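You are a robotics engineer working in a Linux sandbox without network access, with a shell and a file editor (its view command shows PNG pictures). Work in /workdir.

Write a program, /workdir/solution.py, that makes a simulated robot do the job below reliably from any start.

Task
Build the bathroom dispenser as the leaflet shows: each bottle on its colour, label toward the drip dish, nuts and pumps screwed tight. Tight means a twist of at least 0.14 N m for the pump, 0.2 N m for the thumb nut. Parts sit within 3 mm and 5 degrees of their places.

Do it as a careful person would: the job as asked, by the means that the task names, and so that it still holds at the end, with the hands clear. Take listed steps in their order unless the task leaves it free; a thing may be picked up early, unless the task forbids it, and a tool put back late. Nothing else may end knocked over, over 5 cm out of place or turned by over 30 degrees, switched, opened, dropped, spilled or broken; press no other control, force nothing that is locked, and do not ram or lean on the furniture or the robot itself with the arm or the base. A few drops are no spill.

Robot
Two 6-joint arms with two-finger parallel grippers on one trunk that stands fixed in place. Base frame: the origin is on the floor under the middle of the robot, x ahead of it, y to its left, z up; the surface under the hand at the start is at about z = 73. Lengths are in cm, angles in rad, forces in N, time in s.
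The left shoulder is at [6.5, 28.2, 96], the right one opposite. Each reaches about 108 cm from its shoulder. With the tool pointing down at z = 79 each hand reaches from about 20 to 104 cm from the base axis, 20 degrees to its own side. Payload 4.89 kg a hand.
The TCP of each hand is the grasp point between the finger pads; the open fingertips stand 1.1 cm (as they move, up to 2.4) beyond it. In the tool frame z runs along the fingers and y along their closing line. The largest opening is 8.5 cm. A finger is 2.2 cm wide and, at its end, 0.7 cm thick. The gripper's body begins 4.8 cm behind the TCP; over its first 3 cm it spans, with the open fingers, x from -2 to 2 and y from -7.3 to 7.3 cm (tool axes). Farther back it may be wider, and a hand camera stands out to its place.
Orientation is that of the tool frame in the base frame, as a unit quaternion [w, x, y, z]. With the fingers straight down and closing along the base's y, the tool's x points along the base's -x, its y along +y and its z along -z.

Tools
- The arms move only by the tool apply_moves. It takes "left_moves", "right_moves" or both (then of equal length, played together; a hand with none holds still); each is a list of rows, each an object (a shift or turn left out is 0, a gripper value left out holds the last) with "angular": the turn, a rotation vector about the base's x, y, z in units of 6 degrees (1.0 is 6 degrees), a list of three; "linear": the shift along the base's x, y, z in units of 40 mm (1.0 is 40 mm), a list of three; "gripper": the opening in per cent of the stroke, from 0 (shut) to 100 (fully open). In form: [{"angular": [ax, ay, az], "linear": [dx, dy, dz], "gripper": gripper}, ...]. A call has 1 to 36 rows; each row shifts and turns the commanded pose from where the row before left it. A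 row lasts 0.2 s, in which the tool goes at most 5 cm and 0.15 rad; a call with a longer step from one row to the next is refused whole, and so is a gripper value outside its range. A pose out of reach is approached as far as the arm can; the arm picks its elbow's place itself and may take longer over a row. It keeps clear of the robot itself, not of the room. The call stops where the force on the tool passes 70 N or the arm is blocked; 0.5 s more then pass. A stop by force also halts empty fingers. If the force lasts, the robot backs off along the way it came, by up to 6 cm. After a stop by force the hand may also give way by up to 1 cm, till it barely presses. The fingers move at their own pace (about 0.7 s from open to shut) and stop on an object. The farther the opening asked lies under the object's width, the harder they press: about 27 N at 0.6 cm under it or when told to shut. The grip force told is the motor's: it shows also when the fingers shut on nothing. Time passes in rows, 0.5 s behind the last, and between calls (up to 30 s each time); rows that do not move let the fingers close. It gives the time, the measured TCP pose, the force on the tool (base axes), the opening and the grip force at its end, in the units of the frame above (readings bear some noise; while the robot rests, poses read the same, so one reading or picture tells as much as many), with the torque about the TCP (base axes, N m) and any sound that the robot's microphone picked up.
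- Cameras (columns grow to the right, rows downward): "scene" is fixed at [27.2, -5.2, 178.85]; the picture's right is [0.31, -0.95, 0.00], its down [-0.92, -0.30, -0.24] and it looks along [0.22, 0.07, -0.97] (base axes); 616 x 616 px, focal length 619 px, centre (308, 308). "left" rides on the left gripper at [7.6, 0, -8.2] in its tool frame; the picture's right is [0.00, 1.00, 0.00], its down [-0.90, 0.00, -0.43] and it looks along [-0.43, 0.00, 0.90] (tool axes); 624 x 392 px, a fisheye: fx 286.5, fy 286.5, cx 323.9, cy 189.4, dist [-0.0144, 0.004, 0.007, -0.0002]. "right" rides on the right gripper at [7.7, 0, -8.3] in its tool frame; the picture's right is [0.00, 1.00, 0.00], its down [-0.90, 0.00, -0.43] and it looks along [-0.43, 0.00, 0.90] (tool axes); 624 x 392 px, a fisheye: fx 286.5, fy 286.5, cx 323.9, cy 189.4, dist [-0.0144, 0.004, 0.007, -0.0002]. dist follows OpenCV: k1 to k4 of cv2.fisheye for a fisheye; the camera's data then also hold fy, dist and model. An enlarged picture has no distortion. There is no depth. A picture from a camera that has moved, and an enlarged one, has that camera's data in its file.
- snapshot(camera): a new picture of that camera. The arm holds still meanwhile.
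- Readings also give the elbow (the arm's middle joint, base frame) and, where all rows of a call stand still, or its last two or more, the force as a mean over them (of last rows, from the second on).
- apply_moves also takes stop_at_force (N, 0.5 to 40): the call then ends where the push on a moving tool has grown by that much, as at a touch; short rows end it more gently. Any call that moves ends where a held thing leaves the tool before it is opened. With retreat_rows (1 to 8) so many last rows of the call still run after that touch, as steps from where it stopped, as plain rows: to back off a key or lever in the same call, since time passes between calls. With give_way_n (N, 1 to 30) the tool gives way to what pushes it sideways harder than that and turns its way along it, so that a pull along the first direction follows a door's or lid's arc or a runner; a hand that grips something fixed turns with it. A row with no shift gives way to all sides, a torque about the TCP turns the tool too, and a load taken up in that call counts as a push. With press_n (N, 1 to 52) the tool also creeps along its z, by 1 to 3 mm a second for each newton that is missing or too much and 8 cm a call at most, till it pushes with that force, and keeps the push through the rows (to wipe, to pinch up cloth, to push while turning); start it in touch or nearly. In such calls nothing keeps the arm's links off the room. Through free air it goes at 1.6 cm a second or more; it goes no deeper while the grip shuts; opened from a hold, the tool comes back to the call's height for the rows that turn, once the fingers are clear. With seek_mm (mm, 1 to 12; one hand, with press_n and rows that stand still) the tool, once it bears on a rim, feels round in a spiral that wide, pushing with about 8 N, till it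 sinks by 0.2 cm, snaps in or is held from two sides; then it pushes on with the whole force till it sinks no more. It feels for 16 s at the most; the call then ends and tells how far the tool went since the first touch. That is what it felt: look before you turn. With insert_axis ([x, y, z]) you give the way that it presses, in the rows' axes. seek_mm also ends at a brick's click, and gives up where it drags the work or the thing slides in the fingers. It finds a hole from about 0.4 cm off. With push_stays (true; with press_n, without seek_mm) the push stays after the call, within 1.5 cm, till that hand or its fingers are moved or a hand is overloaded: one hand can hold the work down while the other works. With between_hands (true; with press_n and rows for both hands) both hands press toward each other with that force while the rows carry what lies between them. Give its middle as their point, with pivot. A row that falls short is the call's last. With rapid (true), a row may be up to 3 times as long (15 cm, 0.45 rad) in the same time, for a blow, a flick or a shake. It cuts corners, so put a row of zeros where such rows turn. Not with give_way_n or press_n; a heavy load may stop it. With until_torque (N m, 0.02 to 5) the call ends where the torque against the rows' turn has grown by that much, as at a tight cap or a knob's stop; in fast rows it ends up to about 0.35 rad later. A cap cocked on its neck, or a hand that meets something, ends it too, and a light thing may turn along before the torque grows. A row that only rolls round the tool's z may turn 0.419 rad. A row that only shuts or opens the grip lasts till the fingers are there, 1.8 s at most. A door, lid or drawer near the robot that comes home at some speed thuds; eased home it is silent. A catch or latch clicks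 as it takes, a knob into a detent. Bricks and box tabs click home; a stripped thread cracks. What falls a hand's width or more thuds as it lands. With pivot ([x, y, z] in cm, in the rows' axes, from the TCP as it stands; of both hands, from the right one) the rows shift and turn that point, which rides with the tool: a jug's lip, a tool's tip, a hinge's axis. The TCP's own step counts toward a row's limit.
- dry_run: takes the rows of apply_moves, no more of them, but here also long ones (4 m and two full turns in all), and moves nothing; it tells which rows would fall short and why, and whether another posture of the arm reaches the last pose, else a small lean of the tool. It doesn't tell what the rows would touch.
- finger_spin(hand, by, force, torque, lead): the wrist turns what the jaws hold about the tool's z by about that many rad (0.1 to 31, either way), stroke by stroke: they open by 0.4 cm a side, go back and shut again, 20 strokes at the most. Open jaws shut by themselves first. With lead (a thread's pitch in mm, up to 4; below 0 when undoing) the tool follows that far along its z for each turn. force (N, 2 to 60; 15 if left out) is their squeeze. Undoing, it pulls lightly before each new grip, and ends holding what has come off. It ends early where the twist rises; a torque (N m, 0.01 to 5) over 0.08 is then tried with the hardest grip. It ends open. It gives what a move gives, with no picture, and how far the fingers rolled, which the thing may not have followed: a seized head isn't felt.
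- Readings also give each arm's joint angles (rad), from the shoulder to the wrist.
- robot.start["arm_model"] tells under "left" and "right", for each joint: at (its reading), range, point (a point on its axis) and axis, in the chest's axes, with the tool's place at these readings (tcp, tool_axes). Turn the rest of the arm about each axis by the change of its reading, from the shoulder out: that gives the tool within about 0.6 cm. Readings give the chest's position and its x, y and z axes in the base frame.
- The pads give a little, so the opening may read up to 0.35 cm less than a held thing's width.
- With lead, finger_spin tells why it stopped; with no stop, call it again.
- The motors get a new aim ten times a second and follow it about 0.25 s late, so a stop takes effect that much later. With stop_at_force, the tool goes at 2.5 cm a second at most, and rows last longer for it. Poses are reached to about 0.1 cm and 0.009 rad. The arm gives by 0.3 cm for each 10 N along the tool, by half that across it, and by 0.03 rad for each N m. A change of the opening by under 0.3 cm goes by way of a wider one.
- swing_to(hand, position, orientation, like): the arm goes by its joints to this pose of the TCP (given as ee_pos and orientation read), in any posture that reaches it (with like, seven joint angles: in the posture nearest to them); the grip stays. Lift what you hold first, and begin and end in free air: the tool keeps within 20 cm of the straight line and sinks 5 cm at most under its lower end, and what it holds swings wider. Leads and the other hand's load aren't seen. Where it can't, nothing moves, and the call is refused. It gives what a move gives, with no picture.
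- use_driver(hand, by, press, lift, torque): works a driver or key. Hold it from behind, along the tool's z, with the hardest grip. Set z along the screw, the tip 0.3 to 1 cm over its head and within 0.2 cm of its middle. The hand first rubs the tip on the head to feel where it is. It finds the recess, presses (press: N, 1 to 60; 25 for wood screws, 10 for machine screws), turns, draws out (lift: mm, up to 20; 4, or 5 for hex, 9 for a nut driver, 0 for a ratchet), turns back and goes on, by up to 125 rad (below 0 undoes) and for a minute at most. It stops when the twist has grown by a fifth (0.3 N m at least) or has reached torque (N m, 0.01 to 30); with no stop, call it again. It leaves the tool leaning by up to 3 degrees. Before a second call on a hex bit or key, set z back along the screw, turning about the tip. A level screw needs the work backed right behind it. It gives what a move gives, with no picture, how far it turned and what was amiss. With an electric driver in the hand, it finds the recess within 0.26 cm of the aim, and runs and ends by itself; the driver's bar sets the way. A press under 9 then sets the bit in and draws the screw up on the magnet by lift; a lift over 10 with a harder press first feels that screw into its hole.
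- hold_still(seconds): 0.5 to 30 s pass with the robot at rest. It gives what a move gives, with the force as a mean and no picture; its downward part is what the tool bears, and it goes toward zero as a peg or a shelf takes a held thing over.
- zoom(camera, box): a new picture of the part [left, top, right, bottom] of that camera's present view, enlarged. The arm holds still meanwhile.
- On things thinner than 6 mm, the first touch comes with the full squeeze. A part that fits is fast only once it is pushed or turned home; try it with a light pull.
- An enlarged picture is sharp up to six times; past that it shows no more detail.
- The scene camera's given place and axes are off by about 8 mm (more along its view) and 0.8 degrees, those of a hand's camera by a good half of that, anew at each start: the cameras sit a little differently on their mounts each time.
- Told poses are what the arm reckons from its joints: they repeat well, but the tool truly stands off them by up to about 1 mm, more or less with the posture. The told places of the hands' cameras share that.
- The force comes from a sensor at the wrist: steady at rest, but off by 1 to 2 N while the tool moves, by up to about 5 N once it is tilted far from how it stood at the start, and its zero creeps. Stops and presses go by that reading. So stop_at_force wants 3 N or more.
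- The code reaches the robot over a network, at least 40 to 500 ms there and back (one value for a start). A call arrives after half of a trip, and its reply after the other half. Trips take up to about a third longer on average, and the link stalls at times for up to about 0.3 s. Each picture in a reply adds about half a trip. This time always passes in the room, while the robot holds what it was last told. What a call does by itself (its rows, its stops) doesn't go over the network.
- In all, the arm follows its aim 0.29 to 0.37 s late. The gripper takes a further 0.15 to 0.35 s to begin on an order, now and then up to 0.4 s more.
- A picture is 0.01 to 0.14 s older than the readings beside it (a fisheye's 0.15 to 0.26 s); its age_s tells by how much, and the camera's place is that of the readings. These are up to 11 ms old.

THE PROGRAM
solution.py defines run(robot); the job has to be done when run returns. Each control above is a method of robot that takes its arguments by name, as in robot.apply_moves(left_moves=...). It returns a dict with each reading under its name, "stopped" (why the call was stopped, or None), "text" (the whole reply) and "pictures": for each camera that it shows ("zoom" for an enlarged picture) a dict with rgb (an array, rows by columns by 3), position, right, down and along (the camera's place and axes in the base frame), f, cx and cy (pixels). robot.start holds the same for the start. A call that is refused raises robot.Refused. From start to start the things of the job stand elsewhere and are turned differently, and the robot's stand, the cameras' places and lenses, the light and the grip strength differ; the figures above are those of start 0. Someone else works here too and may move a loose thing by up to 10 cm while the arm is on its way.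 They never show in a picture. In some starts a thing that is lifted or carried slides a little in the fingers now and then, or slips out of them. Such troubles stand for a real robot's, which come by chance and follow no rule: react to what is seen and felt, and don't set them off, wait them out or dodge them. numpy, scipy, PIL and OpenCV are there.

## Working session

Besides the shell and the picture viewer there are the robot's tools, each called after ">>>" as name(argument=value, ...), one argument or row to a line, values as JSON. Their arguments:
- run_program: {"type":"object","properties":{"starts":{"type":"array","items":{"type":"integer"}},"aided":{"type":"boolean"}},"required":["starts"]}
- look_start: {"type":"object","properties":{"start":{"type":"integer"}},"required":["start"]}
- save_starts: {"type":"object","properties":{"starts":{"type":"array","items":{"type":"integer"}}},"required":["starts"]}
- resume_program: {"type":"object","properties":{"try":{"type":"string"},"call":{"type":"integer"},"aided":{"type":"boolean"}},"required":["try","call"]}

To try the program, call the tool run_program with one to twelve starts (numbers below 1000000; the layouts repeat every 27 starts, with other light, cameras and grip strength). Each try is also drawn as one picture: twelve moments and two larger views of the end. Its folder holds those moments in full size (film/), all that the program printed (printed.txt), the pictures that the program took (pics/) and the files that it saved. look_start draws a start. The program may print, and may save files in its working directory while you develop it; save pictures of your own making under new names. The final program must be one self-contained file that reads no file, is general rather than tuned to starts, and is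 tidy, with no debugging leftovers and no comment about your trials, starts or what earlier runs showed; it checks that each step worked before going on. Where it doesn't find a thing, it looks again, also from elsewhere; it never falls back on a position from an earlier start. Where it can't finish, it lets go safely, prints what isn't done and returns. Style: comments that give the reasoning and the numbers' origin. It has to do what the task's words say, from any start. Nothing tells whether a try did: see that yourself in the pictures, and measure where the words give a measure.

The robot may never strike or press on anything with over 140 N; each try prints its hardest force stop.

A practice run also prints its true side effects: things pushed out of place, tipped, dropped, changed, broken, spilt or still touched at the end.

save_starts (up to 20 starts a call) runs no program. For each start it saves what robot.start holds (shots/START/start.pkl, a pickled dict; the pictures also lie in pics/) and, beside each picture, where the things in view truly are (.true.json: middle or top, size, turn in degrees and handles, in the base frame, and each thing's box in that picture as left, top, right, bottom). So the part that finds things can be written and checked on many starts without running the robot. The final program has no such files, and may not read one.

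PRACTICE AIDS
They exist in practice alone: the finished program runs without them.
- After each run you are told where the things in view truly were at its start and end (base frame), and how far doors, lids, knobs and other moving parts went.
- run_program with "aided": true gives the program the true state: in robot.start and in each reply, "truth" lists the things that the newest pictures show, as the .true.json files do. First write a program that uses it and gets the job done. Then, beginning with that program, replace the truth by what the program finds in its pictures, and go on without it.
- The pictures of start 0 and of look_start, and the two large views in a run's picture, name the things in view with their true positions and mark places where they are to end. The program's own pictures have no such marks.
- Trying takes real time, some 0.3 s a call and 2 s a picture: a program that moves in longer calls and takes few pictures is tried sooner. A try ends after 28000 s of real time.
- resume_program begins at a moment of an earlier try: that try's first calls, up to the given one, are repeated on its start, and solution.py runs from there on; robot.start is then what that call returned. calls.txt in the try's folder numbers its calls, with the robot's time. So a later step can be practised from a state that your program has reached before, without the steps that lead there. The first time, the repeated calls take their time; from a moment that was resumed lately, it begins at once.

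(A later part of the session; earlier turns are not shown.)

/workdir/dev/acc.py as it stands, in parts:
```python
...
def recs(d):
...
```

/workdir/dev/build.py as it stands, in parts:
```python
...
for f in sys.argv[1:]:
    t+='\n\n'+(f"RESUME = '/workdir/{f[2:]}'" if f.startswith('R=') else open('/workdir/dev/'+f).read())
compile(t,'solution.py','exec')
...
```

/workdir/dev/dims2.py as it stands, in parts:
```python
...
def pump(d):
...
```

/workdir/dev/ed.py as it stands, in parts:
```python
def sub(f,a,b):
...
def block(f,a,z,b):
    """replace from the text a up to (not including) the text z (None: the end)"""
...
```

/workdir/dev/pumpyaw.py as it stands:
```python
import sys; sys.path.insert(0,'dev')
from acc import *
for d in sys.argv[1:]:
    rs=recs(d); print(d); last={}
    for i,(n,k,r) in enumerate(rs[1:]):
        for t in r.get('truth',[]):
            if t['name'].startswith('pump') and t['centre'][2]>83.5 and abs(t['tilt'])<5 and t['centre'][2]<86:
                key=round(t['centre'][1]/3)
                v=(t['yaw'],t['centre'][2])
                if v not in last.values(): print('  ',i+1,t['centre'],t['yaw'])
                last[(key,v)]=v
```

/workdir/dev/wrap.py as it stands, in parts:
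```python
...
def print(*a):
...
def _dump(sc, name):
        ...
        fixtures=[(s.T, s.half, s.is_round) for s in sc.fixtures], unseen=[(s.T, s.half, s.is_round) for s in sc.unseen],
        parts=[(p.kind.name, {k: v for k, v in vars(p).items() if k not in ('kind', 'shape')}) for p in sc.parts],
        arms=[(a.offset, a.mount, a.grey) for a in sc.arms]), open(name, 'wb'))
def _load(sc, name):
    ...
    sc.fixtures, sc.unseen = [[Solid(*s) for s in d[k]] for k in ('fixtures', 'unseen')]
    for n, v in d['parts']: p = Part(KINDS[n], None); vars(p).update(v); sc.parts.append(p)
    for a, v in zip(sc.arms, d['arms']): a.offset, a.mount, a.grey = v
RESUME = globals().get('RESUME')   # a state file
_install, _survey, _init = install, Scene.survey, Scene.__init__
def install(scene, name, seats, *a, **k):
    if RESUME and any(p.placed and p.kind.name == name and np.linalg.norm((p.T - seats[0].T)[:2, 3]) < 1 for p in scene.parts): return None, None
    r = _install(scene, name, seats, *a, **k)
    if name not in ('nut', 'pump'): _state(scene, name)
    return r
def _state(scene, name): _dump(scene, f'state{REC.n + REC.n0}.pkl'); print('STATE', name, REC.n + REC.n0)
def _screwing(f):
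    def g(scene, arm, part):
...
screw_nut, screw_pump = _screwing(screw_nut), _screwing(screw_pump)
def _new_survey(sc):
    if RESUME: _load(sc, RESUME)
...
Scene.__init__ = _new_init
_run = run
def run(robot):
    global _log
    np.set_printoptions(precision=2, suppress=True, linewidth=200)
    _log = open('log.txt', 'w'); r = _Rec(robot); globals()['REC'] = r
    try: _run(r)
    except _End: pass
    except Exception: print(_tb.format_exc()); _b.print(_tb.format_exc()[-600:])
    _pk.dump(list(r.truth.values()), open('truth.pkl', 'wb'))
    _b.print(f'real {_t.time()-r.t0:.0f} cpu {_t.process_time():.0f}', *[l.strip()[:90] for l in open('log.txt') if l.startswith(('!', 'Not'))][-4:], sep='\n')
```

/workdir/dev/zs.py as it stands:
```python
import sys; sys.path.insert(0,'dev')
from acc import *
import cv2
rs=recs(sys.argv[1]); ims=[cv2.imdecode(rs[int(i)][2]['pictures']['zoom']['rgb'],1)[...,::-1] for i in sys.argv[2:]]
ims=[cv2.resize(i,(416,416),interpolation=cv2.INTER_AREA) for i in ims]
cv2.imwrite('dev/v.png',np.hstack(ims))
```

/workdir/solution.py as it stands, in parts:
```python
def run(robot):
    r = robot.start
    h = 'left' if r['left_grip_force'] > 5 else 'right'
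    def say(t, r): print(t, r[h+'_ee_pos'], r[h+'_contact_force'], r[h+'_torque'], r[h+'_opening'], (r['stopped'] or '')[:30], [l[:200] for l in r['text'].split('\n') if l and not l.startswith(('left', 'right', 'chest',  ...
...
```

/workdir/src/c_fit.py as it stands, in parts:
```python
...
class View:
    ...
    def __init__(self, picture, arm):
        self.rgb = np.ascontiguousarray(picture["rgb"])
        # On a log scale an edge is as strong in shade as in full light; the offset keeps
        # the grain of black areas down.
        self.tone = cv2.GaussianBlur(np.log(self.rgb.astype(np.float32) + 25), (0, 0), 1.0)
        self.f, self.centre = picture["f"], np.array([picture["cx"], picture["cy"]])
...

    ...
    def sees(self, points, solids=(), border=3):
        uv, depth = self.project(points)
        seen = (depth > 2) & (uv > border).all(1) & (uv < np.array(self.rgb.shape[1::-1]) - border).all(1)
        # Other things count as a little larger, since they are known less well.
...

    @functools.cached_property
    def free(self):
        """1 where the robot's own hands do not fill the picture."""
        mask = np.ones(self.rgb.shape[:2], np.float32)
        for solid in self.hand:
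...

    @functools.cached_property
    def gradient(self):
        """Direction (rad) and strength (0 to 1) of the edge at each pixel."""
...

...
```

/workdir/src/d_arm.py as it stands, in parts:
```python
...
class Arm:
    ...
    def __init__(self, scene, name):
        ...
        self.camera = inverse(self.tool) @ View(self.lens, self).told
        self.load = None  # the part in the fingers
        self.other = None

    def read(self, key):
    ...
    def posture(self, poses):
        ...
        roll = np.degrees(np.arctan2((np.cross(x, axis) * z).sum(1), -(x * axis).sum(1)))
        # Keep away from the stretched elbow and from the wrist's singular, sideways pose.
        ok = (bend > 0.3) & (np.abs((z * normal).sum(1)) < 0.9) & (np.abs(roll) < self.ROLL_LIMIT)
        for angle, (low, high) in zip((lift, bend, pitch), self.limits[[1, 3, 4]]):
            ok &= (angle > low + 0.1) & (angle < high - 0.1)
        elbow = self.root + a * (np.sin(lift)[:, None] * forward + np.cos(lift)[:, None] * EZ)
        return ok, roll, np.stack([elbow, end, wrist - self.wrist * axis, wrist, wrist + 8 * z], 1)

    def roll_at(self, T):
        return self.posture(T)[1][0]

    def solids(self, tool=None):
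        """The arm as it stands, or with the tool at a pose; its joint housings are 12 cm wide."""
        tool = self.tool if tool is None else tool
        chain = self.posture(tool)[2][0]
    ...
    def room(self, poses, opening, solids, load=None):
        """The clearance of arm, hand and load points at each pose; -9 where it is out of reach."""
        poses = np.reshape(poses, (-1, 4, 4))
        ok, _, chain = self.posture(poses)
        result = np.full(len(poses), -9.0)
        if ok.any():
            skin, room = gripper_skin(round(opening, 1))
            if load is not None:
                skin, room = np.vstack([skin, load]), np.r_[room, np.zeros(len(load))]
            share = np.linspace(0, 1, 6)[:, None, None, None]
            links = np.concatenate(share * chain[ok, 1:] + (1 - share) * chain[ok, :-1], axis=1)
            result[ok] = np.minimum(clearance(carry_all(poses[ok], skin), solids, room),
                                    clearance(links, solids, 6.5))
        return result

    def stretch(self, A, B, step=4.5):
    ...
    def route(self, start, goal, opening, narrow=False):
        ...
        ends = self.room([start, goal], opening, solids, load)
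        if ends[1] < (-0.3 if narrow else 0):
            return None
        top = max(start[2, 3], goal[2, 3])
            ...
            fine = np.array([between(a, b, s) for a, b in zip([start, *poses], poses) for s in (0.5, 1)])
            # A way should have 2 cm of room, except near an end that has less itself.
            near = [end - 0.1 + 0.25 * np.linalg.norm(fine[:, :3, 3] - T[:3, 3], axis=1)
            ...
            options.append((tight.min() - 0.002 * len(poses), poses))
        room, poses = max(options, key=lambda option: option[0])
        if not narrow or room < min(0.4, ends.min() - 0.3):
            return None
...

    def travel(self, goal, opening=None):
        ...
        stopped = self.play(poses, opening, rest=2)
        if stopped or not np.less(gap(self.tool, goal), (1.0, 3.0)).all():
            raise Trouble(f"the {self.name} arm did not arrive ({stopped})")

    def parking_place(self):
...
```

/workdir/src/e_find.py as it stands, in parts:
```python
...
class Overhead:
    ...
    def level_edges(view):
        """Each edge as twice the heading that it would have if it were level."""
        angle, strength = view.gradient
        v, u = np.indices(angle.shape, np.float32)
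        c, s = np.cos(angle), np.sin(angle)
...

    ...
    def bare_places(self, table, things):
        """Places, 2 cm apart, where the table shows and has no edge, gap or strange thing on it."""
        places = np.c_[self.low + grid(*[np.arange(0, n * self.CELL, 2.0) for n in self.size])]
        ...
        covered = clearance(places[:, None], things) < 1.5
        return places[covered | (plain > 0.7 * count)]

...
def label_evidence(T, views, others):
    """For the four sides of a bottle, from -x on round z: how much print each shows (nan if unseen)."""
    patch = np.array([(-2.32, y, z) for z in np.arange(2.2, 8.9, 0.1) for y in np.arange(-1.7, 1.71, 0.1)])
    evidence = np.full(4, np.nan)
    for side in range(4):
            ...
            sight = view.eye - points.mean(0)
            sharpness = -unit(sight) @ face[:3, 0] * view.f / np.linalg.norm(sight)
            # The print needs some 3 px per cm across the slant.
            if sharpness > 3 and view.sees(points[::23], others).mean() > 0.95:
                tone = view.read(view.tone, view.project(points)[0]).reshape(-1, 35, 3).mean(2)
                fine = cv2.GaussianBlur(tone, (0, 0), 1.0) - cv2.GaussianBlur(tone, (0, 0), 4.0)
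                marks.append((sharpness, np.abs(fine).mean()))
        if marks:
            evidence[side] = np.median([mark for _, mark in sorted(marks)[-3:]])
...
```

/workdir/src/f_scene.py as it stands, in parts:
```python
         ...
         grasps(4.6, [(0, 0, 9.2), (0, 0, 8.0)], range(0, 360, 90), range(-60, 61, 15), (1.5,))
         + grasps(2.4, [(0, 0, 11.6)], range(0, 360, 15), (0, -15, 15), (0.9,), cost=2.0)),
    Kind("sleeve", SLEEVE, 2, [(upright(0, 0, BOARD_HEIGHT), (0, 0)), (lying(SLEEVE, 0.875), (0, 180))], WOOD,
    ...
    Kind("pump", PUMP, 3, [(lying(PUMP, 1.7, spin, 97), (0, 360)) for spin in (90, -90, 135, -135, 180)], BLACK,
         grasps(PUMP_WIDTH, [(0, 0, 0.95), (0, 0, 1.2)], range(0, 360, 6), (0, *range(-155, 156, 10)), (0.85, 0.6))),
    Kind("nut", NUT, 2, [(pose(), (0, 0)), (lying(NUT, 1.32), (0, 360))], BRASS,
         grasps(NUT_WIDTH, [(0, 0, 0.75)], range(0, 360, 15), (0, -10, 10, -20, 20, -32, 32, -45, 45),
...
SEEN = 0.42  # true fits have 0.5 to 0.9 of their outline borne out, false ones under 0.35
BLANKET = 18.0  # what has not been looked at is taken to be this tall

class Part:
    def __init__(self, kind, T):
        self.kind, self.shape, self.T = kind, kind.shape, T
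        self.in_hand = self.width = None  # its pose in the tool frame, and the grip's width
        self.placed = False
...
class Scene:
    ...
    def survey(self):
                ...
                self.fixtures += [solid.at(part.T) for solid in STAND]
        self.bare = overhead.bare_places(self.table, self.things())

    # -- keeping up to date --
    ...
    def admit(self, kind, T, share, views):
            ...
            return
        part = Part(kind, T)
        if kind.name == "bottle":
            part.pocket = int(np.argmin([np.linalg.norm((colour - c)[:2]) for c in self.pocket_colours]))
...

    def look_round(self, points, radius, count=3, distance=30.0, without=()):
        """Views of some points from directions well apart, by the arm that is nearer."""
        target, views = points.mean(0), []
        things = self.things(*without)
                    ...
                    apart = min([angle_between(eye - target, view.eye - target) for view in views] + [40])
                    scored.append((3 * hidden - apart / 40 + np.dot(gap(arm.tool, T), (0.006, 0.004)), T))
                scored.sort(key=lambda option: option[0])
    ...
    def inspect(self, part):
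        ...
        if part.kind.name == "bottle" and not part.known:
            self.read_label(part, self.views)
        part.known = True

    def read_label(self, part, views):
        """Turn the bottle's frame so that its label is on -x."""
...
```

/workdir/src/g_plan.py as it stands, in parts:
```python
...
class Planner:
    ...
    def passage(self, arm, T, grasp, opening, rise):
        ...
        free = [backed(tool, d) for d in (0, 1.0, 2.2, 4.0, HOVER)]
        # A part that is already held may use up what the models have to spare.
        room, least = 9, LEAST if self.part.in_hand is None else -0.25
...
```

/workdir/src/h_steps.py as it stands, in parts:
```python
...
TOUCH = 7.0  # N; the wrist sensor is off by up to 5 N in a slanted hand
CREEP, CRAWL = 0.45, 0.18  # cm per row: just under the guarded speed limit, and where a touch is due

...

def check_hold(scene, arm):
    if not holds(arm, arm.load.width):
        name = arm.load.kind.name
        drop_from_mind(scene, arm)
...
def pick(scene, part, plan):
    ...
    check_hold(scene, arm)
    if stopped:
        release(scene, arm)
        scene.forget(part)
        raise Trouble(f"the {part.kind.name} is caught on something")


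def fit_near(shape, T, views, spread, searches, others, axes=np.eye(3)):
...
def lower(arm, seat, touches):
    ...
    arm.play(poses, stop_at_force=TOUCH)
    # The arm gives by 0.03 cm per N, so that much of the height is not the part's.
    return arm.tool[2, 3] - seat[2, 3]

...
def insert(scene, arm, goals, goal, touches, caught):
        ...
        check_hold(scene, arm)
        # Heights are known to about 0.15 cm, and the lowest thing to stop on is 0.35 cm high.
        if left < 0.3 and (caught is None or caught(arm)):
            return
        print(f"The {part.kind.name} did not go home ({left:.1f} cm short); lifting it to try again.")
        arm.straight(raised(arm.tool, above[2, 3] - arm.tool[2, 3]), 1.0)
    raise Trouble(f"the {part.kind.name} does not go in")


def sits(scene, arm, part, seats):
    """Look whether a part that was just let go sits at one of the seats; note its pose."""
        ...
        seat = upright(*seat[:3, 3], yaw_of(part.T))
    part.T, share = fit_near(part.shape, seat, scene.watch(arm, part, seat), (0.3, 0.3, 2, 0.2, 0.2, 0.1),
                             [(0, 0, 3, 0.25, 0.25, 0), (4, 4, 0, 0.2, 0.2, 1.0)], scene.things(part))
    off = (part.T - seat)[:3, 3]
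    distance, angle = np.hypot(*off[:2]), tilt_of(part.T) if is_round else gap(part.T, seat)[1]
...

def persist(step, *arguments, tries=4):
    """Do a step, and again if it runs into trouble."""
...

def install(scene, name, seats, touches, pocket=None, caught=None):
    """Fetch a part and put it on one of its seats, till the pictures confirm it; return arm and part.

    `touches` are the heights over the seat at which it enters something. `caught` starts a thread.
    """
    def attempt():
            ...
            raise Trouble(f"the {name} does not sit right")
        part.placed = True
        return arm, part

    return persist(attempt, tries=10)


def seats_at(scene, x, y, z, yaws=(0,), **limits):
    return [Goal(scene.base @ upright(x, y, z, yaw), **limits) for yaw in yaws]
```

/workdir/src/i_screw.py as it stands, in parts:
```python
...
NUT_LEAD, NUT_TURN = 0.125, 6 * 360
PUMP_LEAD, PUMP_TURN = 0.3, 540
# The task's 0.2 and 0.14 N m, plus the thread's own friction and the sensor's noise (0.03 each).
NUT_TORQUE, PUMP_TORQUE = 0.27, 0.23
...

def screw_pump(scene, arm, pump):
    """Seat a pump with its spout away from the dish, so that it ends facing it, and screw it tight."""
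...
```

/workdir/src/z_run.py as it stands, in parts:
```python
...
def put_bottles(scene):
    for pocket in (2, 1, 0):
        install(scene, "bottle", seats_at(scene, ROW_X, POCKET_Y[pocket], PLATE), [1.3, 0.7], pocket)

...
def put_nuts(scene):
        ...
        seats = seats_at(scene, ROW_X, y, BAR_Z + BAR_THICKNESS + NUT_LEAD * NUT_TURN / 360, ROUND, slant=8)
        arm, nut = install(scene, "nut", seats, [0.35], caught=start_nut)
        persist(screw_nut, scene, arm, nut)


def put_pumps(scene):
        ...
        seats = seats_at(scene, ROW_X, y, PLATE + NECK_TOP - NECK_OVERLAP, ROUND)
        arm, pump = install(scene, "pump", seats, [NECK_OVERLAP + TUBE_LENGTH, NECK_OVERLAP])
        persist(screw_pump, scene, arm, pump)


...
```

```bash
cd /workdir && cat dev/ed.py && cat dev/build.py && cat > /tmp/e.py <<'EOF'
import sys; sys.path.insert(0,'/workdir/dev')
from ed import *
# ---- arm
sub('src/d_arm.py', """        self.load = None  # the part in the fingers
""", """        self.load = None  # the part in the fingers
        self.barred = []  # places of the wrist that the robot turned out not to reach
""")
sub('src/d_arm.py', """        # Keep away from the stretched elbow and from the wrist's singular, sideways pose.
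        ok = (bend > 0.3) & (np.abs((z * normal).sum(1)) < 0.9) & (np.abs(roll) < self.ROLL_LIMIT)
        for angle, (low, high) in zip((lift, bend, pitch), self.limits[[1, 3, 4]]):
            ok &= (angle > low + 0.1) & (angle < high - 0.1)
        elbow = self.root + a * (np.sin(lift)[:, None] * forward + np.cos(lift)[:, None] * EZ)
""", """        elbow = self.root + a * (np.sin(lift)[:, None] * forward + np.cos(lift)[:, None] * EZ)
        # Keep away from the stretched elbow, the wrist's singular, sideways pose, and the trunk.
        ok = (bend > 0.3) & (np.abs((z * normal).sum(1)) < 0.9) & (np.hypot(elbow[:, 0], elbow[:, 1]) > 22)
        ok &= np.abs(roll) < self.ROLL_LIMIT
        for angle, (low, high) in zip((lift, bend, pitch), self.limits[[1, 3, 4]]):
            ok &= (angle > low + 0.1) & (angle < high - 0.1)
        for place in self.barred:
            ok &= np.linalg.norm(wrist - place, axis=1) > 4
""")
sub('src/d_arm.py', '''        """The clearance of arm, hand and load points at each pose; -9 where it is out of reach."""
        poses = np.reshape(poses, (-1, 4, 4))
        ok, _, chain = self.posture(poses)
        result = np.full(len(poses), -9.0)
        if ok.any():
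            skin, room = gripper_skin(round(opening, 1))
            if load is not None:
                skin, room = np.vstack([skin, load]), np.r_[room, np.zeros(len(load))]
            share = np.linspace(0, 1, 6)[:, None, None, None]
            links = np.concatenate(share * chain[ok, 1:] + (1 - share) * chain[ok, :-1], axis=1)
            result[ok] = np.minimum(clearance(carry_all(poses[ok], skin), solids, room),
                                    clearance(links, solids, 6.5))
        return result
''', '''        """The clearance of arm, hand and load points at each pose."""
        poses = np.reshape(poses, (-1, 4, 4))
        chain = self.posture(poses)[2]
        skin, room = gripper_skin(round(opening, 1))
        if load is not None:
            skin, room = np.vstack([skin, load]), np.r_[room, np.zeros(len(load))]
        share = np.linspace(0, 1, 6)[:, None, None, None]
        links = np.concatenate(share * chain[:, 1:] + (1 - share) * chain[:, :-1], axis=1)
        return np.minimum(clearance(carry_all(poses, skin), solids, room), clearance(links, solids, 6.5))
''')
sub('src/d_arm.py', '''    def roll_at(self, T):
''', '''    def reaches(self, poses):
        return self.posture(poses)[0].all()

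    def roll_at(self, T):
''')
sub('src/d_arm.py', '''        if ends[1] < (-0.3 if narrow else 0):
''', '''        if ends[1] < (-0.3 if narrow else 0) or not self.reaches(goal):
''')
sub('src/d_arm.py', '''            # A way should have 2 cm of room, except''', '''            # The arm may stand a little outside its usual range, but not leave it on the way.
            if not self.reaches(fine[min(self.posture(fine)[0].argmax(), 8):]):
                continue
            # A way should have 2 cm of room, except''')
sub('src/d_arm.py', '''        room, poses = max(options, key=lambda option: option[0])
''', '''        room, poses = max(options, key=lambda option: option[0], default=(-np.inf, None))
''')
sub('src/d_arm.py', '''        if stopped or not np.less(gap(self.tool, goal), (1.0, 3.0)).all():
            raise Trouble(f"the {self.name} arm did not arrive ({stopped})")
''', '''        if stopped:
            raise Trouble(f"the {self.name} arm was {stopped.split(';')[0]}")
        if not np.less(gap(self.tool, goal), (1.0, 3.0)).all():
            self.barred.append(backed(goal, self.hand)[:3, 3])
            raise Trouble(f"the {self.name} arm fell short")
''')
sub('src/g_plan.py', '''        # A part that is already held may use up''', '''        if not arm.reaches(shut + free):
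            return None
        # A part that is already held may use up''')
# ---- labels
sub('src/e_find.py', '''    patch = np.array([(-2.32, y, z) for z in np.arange(2.2, 8.9, 0.1) for y in np.arange(-1.7, 1.71, 0.1)])
''', '''    patch = grid([-2.32], span(1.7, 0.1), 5.5 + span(3.3, 0.1))
''')
sub('src/e_find.py', '''            sharpness = -unit(sight) @ face[:3, 0] * view.f / np.linalg.norm(sight)
            # The print needs some 3 px per cm across the slant.
            if sharpness > 3 and view.sees(points[::23], others).mean() > 0.95:
                tone = view.read(view.tone, view.project(points)[0]).reshape(-1, 35, 3).mean(2)
                fine = cv2.GaussianBlur(tone, (0, 0), 1.0) - cv2.GaussianBlur(tone, (0, 0), 4.0)
                marks.append((sharpness, np.abs(fine).mean()))
''', '''            facing = -unit(sight) @ face[:3, 0]
            sharpness = facing * view.f / np.linalg.norm(sight)
            # The print needs some 4 px per cm across the slant.
            if facing > 0.25 and sharpness > 4 and view.sees(points[::23], others).mean() > 0.95:
                tone = view.read(view.tone, view.project(points)[0]).reshape(35, -1, 3).mean(2)
                fine = cv2.GaussianBlur(tone, (0, 0), 1.0) - cv2.GaussianBlur(tone, (0, 0), 4.0)
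                marks.append((sharpness, np.abs(fine[5:-5, 8:-8]).mean()))
''')
s=open('/workdir/src/f_scene.py').read()
i=s.index('    def read_label(self')
s=s[:i]+'''    def read_label(self, part):
        """Turn the bottle's frame so that its label is on -x. Sides that cannot be seen are guessed at."""
        others = self.things(part)
        evidence = label_evidence(part.T, part.views, others)
        for side in range(4):
            if (evidence > PRINTED).sum() == 1 or (evidence < PRINTED).sum() == 3:
                break
            if not evidence[side] < PRINTED:
                face = part.T @ upright(0, 0, 0, 90 * side)
                views = self.look_round(carry(face, grid([-2.5], (-1.5, 1.5), (3, 8))), 8, 1, along=face[:3, 0])
                if self.refit(part, views) is False:
                    self.forget(part)
                    raise Trouble("the bottle is not where it was")
                part.views = part.views + views
                evidence = label_evidence(part.T, part.views, others)
        part.T = part.T @ upright(0, 0, 0, 90 * np.nan_to_num(evidence, nan=PRINTED).argmax())
'''
open('/workdir/src/f_scene.py','w').write(s)
sub('src/f_scene.py', "            self.read_label(part, self.views)\n", "            self.read_label(part)\n")
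sub('src/f_scene.py', "BLANKET = 18.0", "PRINTED = 0.014  # a label's print gives evidence of 0.02 to 0.05, a blank side about 0.004\nBLANKET = 18.0")
sub('src/f_scene.py', '''    def __init__(self, kind, T):
        self.kind, self.shape, self.T = kind, kind.shape, T
''', '''    def __init__(self, kind, T, views):
        self.kind, self.shape, self.T, self.views = kind, kind.shape, T, views
''')
sub('src/f_scene.py', "        part = Part(kind, T)\n", "        part = Part(kind, T, self.views)\n")
sub('src/f_scene.py', '''distance=30.0, without=()):
        """Views of some points from directions well apart, by the arm that is nearer."""
''', '''distance=30.0, without=(), along=None):
        """Views of some points, by the arm that is nearer: from directions well apart, or along one."""
''')
sub('src/f_scene.py', '''                    scored.append((3 * hidden''', '''                    if along is not None:
                        apart = 90 - 2 * angle_between(target - eye, along)
                    scored.append((3 * hidden''')
sub('src/f_scene.py', '''               + grasps(2.4''' if 0 else '''range(0, 360, 6), (0, *range(-155, 156, 10)), (0.85, 0.6))),''',
 '''range(0, 360, 6), (0, *range(-155, 156, 10)), (0.85, 0.6))
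         + grasps(0.52, np.outer((-2.5, -4, -5.5), EZ), range(0, 360, 12), range(60, 121, 15), (0.6, 0.3), cost=1.5)),''')
# ---- neighbours
sub('src/e_find.py', '''        """Places, 2 cm apart, where the table shows and has no edge, gap or strange thing on it."""''',
 '''        """Places 2 cm apart, and whether the table shows there with no edge, gap or strange thing."""''')
sub('src/e_find.py', "        return places[covered | (plain > 0.7 * count)]", "        return places, covered | (plain > 0.7 * count)")
sub('src/f_scene.py', '''        self.bare = overhead.bare_places(self.table, self.things())
''', '''        places, bare = overhead.bare_places(self.table, self.things())
        self.bare = places[bare]
        # The next workplace begins in the area's left margin; its things are up to 12 cm tall.
        self.unseen += [box((x - 1.5, x + 1.5), (y - 1.5, y + 1.5), (0, z + 13))
                        for x, y, z in places[~bare] if y > high[1] - 5]
''')
# ---- insertion
sub('src/h_steps.py', '''CREEP, CRAWL =''', '''FIRM = 20.0  # N; enough to bend the arm by the 3 mm that a lead-in can make up for
CREEP, CRAWL =''')
sub('src/h_steps.py', '''        check_hold(scene, arm)
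        # Heights are known to about 0.15 cm, and the lowest thing to stop on is 0.35 cm high.
''', '''        # Heights are known to about 0.15 cm, and the lowest thing to stop on is 0.35 cm high.
        if 0.3 <= left < min(touches) - 0.15:  # it is in, and only rubs
            arm.straight(raised(arm.tool, -left - 0.2), CRAWL, stop_at_force=FIRM)
            left = arm.tool[2, 3] - seat[2, 3]
        check_hold(scene, arm)
''')
sub('src/h_steps.py', '''    # The arm gives by 0.03 cm per N, so that much of the height is not the part's.
''', '')
sub('src/z_run.py', "[1.3, 0.7], pocket", "[1.3], pocket")
sub('src/h_steps.py', '''    part.T, share = fit_near(part.shape, seat, scene.watch(arm, part, seat), (0.3, 0.3, 2, 0.2, 0.2, 0.1),
                             [(0, 0, 3, 0.25, 0.25, 0), (4, 4, 0, 0.2, 0.2, 1.0)], scene.things(part))
''', '''    part.views = scene.watch(arm, part, seat)
    part.T, share = fit_near(part.shape, seat, part.views, (0.3, 0.3, 2, 0.2, 0.2, 0.1),
                             [(0, 0, 3, 0.25, 0.25, 0), (4, 4, 0, 0.2, 0.2, 1.0)], scene.things(part))
    if part.kind.name == "bottle":
        scene.read_label(part)
''')
sub('src/h_steps.py', '''def install(scene, name, seats, touches, pocket=None, caught=None):
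    """Fetch a part and put it on one of its seats, till the pictures confirm it; return arm and part.

    `touches` are the heights over the seat at which it enters something. `caught` starts a thread.
    """''', '''def install(scene, name, seats, touches, pocket=None, caught=None, fasten=None):
    """Fetch a part and put it on one of its seats, till the pictures confirm it.

    `touches` are the heights over the seat at which it enters something. `caught` starts a
    thread while the part is still held, and `fasten` screws it tight.
    """''')
sub('src/h_steps.py', '''        part.placed = True
        return arm, part

    return persist(attempt, tries=10)
''', '''        part.placed = True
        if fasten:
            try:
                persist(fasten, scene, arm, part, tries=3)
            except Failure as failure:
                scene.forget(part)
                raise Trouble(failure)

    persist(attempt, tries=10)
''')
sub('src/z_run.py', '''        arm, nut = install(scene, "nut", seats, [0.35], caught=start_nut)
        persist(screw_nut, scene, arm, nut)
''', '''        install(scene, "nut", seats, [0.35], caught=start_nut, fasten=screw_nut)
''')
sub('src/z_run.py', '''        arm, pump = install(scene, "pump", seats, [NECK_OVERLAP + TUBE_LENGTH, NECK_OVERLAP])
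        persist(screw_pump, scene, arm, pump)
''', '''        install(scene, "pump", seats, [NECK_OVERLAP + TUBE_LENGTH, NECK_OVERLAP], fasten=screw_pump)
''')
EOF
python3 /tmp/e.py
```

```text
def sub(f,a,b):
    f='/workdir/'+f; t=open(f).read(); assert t.count(a)==1,(f,t.count(a),a); open(f,'w').write(t.replace(a,b))
def block(f,a,z,b):
    """replace from the text a up to (not including) the text z (None: the end)"""
    f='/workdir/'+f; t=open(f).read(); assert t.count(a)==1,(f,t.count(a),a); i=t.index(a); j=len(t) if z is None else t.index(z,i+1)
    open(f,'w').write(t[:i]+b+t[j:])
"""python3 dev/build.py [R=runs/NNN/stateN.pkl] [extra dev files...] : src/*.py (+extras) -> solution.py"""
import glob,sys
t=''.join(open(f).read() for f in sorted(glob.glob('/workdir/src/*.py')))
for f in sys.argv[1:]:
    t+='\n\n'+(f"RESUME = '/workdir/{f[2:]}'" if f.startswith('R=') else open('/workdir/dev/'+f).read())
compile(t,'solution.py','exec')
open('/workdir/solution.py','w').write(t); print(len(t.split('\n')),'lines')
```

```bash
cd /workdir && cat > /tmp/e.py <<'EOF'
import sys; sys.path.insert(0,'/workdir/dev')
from ed import *
block('src/h_steps.py', 'def sits(', 'def persist(', '''def shows_at(scene, arm, part, T):
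    """Look whether a part is at or near a pose on the base, and note where it is."""
    part.views = scene.watch(arm, part, T)
    part.T, share = fit_near(part.shape, T, part.views, (0.3, 0.3, 2, 0.2, 0.2, 0.1),
                             [(0, 0, 3, 0.25, 0.25, 0), (4, 4, 0, 0.2, 0.2, 1.0)], scene.things(part))
    return share > 0.35


def sits(scene, arm, part, seats):
    """Look whether a part that was just let go sits at one of the seats."""
    seat = min((seat.T for seat in seats), key=lambda T: gap(T, part.T)[1])
    is_round = len(seats) == len(ROUND)
    if is_round:
        seat = upright(*seat[:3, 3], yaw_of(part.T))
    if not shows_at(scene, arm, part, seat):
        return False
    if part.kind.name == "bottle":
        scene.read_label(part)
    off = (part.T - seat)[:3, 3]
    distance, angle = np.hypot(*off[:2]), tilt_of(part.T) if is_round else gap(part.T, seat)[1]
    print(f"The {part.kind.name} sits {10 * distance:.1f} mm and {angle:.1f} degrees off its place.")
    # The task allows 3 mm and 5 degrees; the measure itself is good to about 0.5 mm.
    if distance > 0.26 or abs(off[2]) > 0.3 or angle > 4.0:
        return False
    part.T = upright(*part.T[:2, 3], seat[2, 3], yaw_of(part.T))
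    return True


''')
sub('src/h_steps.py', '''            except Failure as failure:
                scene.forget(part)
                raise Trouble(failure)
''', '''            except Failure:
                if shows_at(scene, arm, part, part.T):
                    raise
                scene.forget(part)
                raise Trouble(f"the {name} has come off")
''')
block('src/i_screw.py', 'def screw_pump(', None, '''def aim_spout(arm, roll):
    """Take a pump off its thread and seat it anew with the wrist at this roll, if it comes off."""
    seat = arm.tool
    for _ in range(3):
        arm.roll(-EASE, PUMP_LEAD)
        if not held_down(arm):
            arm.roll(roll - arm.roll_at(arm.tool))
            lower(arm, pose(seat[:3, 3], arm.tool[:3, :3]), ())
            return
    arm.roll(3 * EASE, PUMP_LEAD)


def screw_pump(scene, arm, pump):
    """Seat a pump so that its spout will end over the dish, and screw it tight."""
    if not arm.reaches(pose(pump.T[:3, 3] + (HOVER + 6) * EZ, DOWN)):
        arm = arm.other
        arm.other.park()
    # The spout has to pass between the fingers, within 25 degrees of their middle.
    spins = [side + off for side in (0, 180) for off in range(-25, 26, 5)]
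    ahead = wrap(yaw_of(pump.T) - yaw_of(scene.base) - PUMP_TURN + 180)

    def when_aimed(rolls):
        """The lowest roll that aims the spout: it leaves the most travel for screwing."""
        ends = wrap(rolls + ahead)
        return np.where((np.abs(ends) < arm.ROLL_LIMIT) & (rolls > 3 * EASE - arm.ROLL_LIMIT), ends, 999)

    zero = grip_from_above(scene, arm, pump, PUMP_WIDTH, spins, when_aimed)
    aim_spout(arm, np.clip(wrap(arm.roll_at(arm.tool) + ahead), -arm.ROLL_LIMIT, arm.ROLL_LIMIT))
    torque = turned = 0.0
    while torque < PUMP_TORQUE and turned < 2.5 * PUMP_TURN:
        if arm.roll_at(arm.tool) > arm.ROLL_LIMIT - 15:
            release(scene, arm, 1.4)
            zero = grip_from_above(scene, arm, pump, PUMP_WIDTH, spins, lambda rolls: rolls)
        # The torque begins to rise some 25 degrees before the thread's end.
        free = PUMP_TURN - 30 - turned
        wanted = min(arm.ROLL_LIMIT - 2 - arm.roll_at(arm.tool), free if free > -60 else 90)
        if wanted > 3:
            went = twist(arm, wanted, PUMP_LEAD, 12, until_torque=0.08)
            turned += went
            if went > wanted - 2:
                continue
        before = arm.roll_at(arm.tool)
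        torque = tighten(arm, zero, PUMP_TORQUE, 3.0, 45)
        turned += arm.roll_at(arm.tool) - before
    release(scene, arm, 1.4)
    print(f"The pump holds {torque:.2f} N m after {turned:.0f} degrees.")
    if torque < PUMP_TORQUE:
        raise Trouble("the pump does not get tight")
''')
sub('src/i_screw.py', "PUMP_LEAD, PUMP_TURN = 0.3, 540\n", "PUMP_LEAD, PUMP_TURN = 0.3, 545\nEASE = 15.0  # a pump's thread takes hold as soon as it is seated, and lets go when turned back a little\n")
sub('dev/wrap.py', '''    if RESUME and any(p.placed and p.kind.name == name and np.linalg.norm((p.T - seats[0].T)[:2, 3]) < 1 for p in scene.parts): return None, None
    r = _install(scene, name, seats, *a, **k)
    if name not in ('nut', 'pump'): _state(scene, name)
    return r
''', '''    if RESUME and any(p.placed and p.kind.name == name and np.linalg.norm((p.T - seats[0].T)[:2, 3]) < 1 for p in scene.parts): return
    _install(scene, name, seats, *a, **k)
    _state(scene, name)
''')
block('dev/wrap.py', 'def _screwing(f)', 'def _new_survey', '')
sub('dev/wrap.py', "if k not in ('kind', 'shape')}", "if k not in ('kind', 'shape', 'views')}")
sub('dev/wrap.py', "p = Part(KINDS[n], None);", "p = Part(KINDS[n], None, []);")
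sub('dev/wrap.py', """    _b.print(f'real {_t.time()-r.t0:.0f} cpu {_t.process_time():.0f}', *[l.strip()[:90] for l in open('log.txt') if l.startswith(('!', 'Not'))][-4:], sep='\\n')""",
"""    import resource; _b.print(f'real {_t.time()-r.t0:.0f} cpu {_t.process_time():.0f} mem {resource.getrusage(0).ru_maxrss>>10}', *[l.strip()[:90] for l in open('log.txt') if l.startswith(('Not', 'The dispenser'))][-1:])""")
EOF
python3 /tmp/e.py; python3 dev/build.py wrap.py
cat > /tmp/t0.py <<'EOF'
import sys,pickle; sys.path.insert(0,'dev')
import numpy as np
G={}; exec(open('solution.py').read(),G)
def load(run,n):
    from acc import recs
    rs=recs(run); d=pickle.load(open(f'{run}/state{n}.pkl','rb'))
    class Rb: start=d['start']
    class REC: pass
    G['REC']=REC; sc=G['Scene'](Rb); G['_load'](sc,f'{run}/state{n}.pkl'); sc.readings=[r for _,_,r in rs[1:n+1] if 'left_ee_pos' in r][-1]
    return sc
EOF
cat /tmp/t0.py > dev/ld.py; cat > /tmp/t1.py <<'EOF'
import sys; sys.path.insert(0,'dev')
from ld import *
import time
globals().update({k:v for k,v in G.items() if not k.startswith('__')})
sc=load('runs/022_start0',457)
p=sc.loose(KINDS['pump'])[0]
seats=seats_at(sc, ROW_X, -6, PLATE + NECK_TOP - NECK_OVERLAP, ROUND)
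t=time.time(); print(Planner(sc,p).best(seats), time.time()-t)
goals=resting_places(sc,p)
pl=Planner(sc,p); r=pl.best(goals, functools.cache(lambda k: Planner(sc,p,goals[k].T).best(seats,patience=30)))
print(len(pl.picks),sum(v is not None for v in pl.picks.values()),time.time()-t); print(r and (r.cost,r.grasp.width,r.grasp.T.round(1),r.goal.round(1)))
EOF
python3 /tmp/t1.py
```

```text
2211 lines
None 7.7672460079193115
675 3 19.811564445495605
(np.float64(7.548262464990106), 0.52, array([[-0. ,  1. ,  0.1, -0.2],
       [-0.3, -0.1,  1. , -1.7],
       [ 1. ,  0. ,  0.3, -4.5],
       [ 0. ,  0. ,  0. ,  1. ]]), array([[  0.5,   0.1,  -0.9,  39.6],
       [  0.9,  -0.1,   0.5, -39.7],
       [ -0. ,  -1. ,  -0.1,  74.5],
       [  0. ,   0. ,   0. ,   1. ]]))
```

```bash
cd /workdir && grep -n "\.rgb\|\.free\|\.gradient" src/*.py dev/dv.py | cut -c1-150; python3 - <<'EOF'
import sys; sys.path.insert(0,'/workdir/dev')
from ed import *
sub('src/c_fit.py', '''        self.rgb = np.ascontiguousarray(picture["rgb"])
''', '')
sub('src/c_fit.py', 'np.log(self.rgb.astype(np.float32) + 25)', 'np.log(np.ascontiguousarray(picture["rgb"], np.float32) + 25)')
sub('src/c_fit.py', 'np.array(self.rgb.shape[1::-1])', 'np.array(self.tone.shape[1::-1])')
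sub('src/c_fit.py', 'mask = np.ones(self.rgb.shape[:2], np.float32)', 'mask = np.ones(self.tone.shape[:2], np.uint8)')
sub('src/c_fit.py', '''    @functools.cached_property
    def gradient''', '''    def gradient''')
sub('src/e_find.py', '''        angle, strength = view.gradient
        v, u''', '''        angle, strength = view.gradient()
        v, u''')
sub('src/e_find.py', '''            angle, strength = view.gradient
''', '''            angle, strength = view.gradient()
''')
sub('dev/wrap.py', "_run = run\n", '''_run = run
def _locked(f):
    def g(*a, **k):
        import fcntl, ctypes, gc
        with open(f'/tmp/lock{_os.getpid() % 2}', 'w') as l:
            fcntl.flock(l, fcntl.LOCK_EX); r = f(*a, **k); gc.collect(); ctypes.CDLL('libc.so.6').malloc_trim(0); return r
    return g
Scene.update = _locked(Scene.update)
''')
t=open('/workdir/dev/dv.py').read(); print(t)
EOF
```

```text
src/c_fit.py:10:        self.rgb = np.ascontiguousarray(picture["rgb"])
src/c_fit.py:13:        self.tone = cv2.GaussianBlur(np.log(self.rgb.astype(np.float32) + 25), (0, 0), 1.0)
src/c_fit.py:36:        seen = (depth > 2) & (uv > border).all(1) & (uv < np.array(self.rgb.shape[1::-1]) - border).all(1)
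src/c_fit.py:46:        mask = np.ones(self.rgb.shape[:2], np.float32)
src/c_fit.py:62:        return np.arctan2(b, a) / 2, crest * square / (square + 0.025 ** 2) * self.free
src/e_find.py:21:        angle, strength = view.gradient
src/e_find.py:35:            warped = cv2.warpPerspective(np.dstack([image, view.free]), H, tuple(self.size),
src/e_find.py:172:            dark = np.clip((-0.55 - tone.max(2)) / 0.25, 0, 1).astype(np.float32) * view.free
src/e_find.py:173:            angle, strength = view.gradient
src/e_find.py:183:                view.free]).astype(np.float32)
src/e_find.py:185:            lumps.append(np.maximum(small - large, 0) * view.free)
dev/dv.py:9:    m=view.rgb[:,:,::-1].copy()
import json,glob,os,sys,cv2,numpy as np
def load(*parts):
    g={}
    for p in parts: exec(compile(open(glob.glob(f'/workdir/src/{p}*.py')[0]).read(),p,'exec'),g)
    return g
def pic(path):
    d=json.load(open(path[:-4]+'.json')); d['rgb']=cv2.imread(path)[:,:,::-1].copy(); return d
def draw(G,view,items,sc=1,others=(),box=None):
    m=view.rgb[:,:,::-1].copy()
    if sc!=1: m=cv2.resize(m,None,fx=sc,fy=sc,interpolation=cv2.INTER_CUBIC)
    for sh,T in items:
        P,_=G['outline'](sh,T,view,others)
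        if len(P):
            for u in view.project(P)[0]:
                u=(u+.5)*sc-.5
                cv2.circle(m,(int(round(u[0]*8)),int(round(u[1]*8))),6,(255,0,255),-1,cv2.LINE_AA,3)
    return m
def tile(ims,cols,out='/workdir/dev/v.png',sc=1):
    H=max(m.shape[0] for m in ims); W=max(m.shape[1] for m in ims)
    rows=(len(ims)+cols-1)//cols
    o=np.zeros((rows*H,cols*W,3),np.uint8)
    for i,m in enumerate(ims): o[i//cols*H:i//cols*H+m.shape[0],i%cols*W:i%cols*W+m.shape[1]]=m
    if sc!=1: o=cv2.resize(o,None,fx=sc,fy=sc,interpolation=cv2.INTER_AREA)
    cv2.imwrite(out,o)
```

```bash
cd /workdir && sed -i 's/m=view.rgb\[:,:,::-1\].copy()/m=np.clip(np.exp(view.tone)-25,0,255).astype(np.uint8)[:,:,::-1].copy()/' dev/dv.py && python3 dev/build.py wrap.py && python3 /tmp/t2.py runs/022_start0
```

```text
2216 lines
real 33 cpu 35 mem 485
485 [(-26, 46), (-26, 48), (-24, 46), (-24, 48), (-10, 48), (-6, 48), (-2, 46), (-2, 48), (0, 48)]
```

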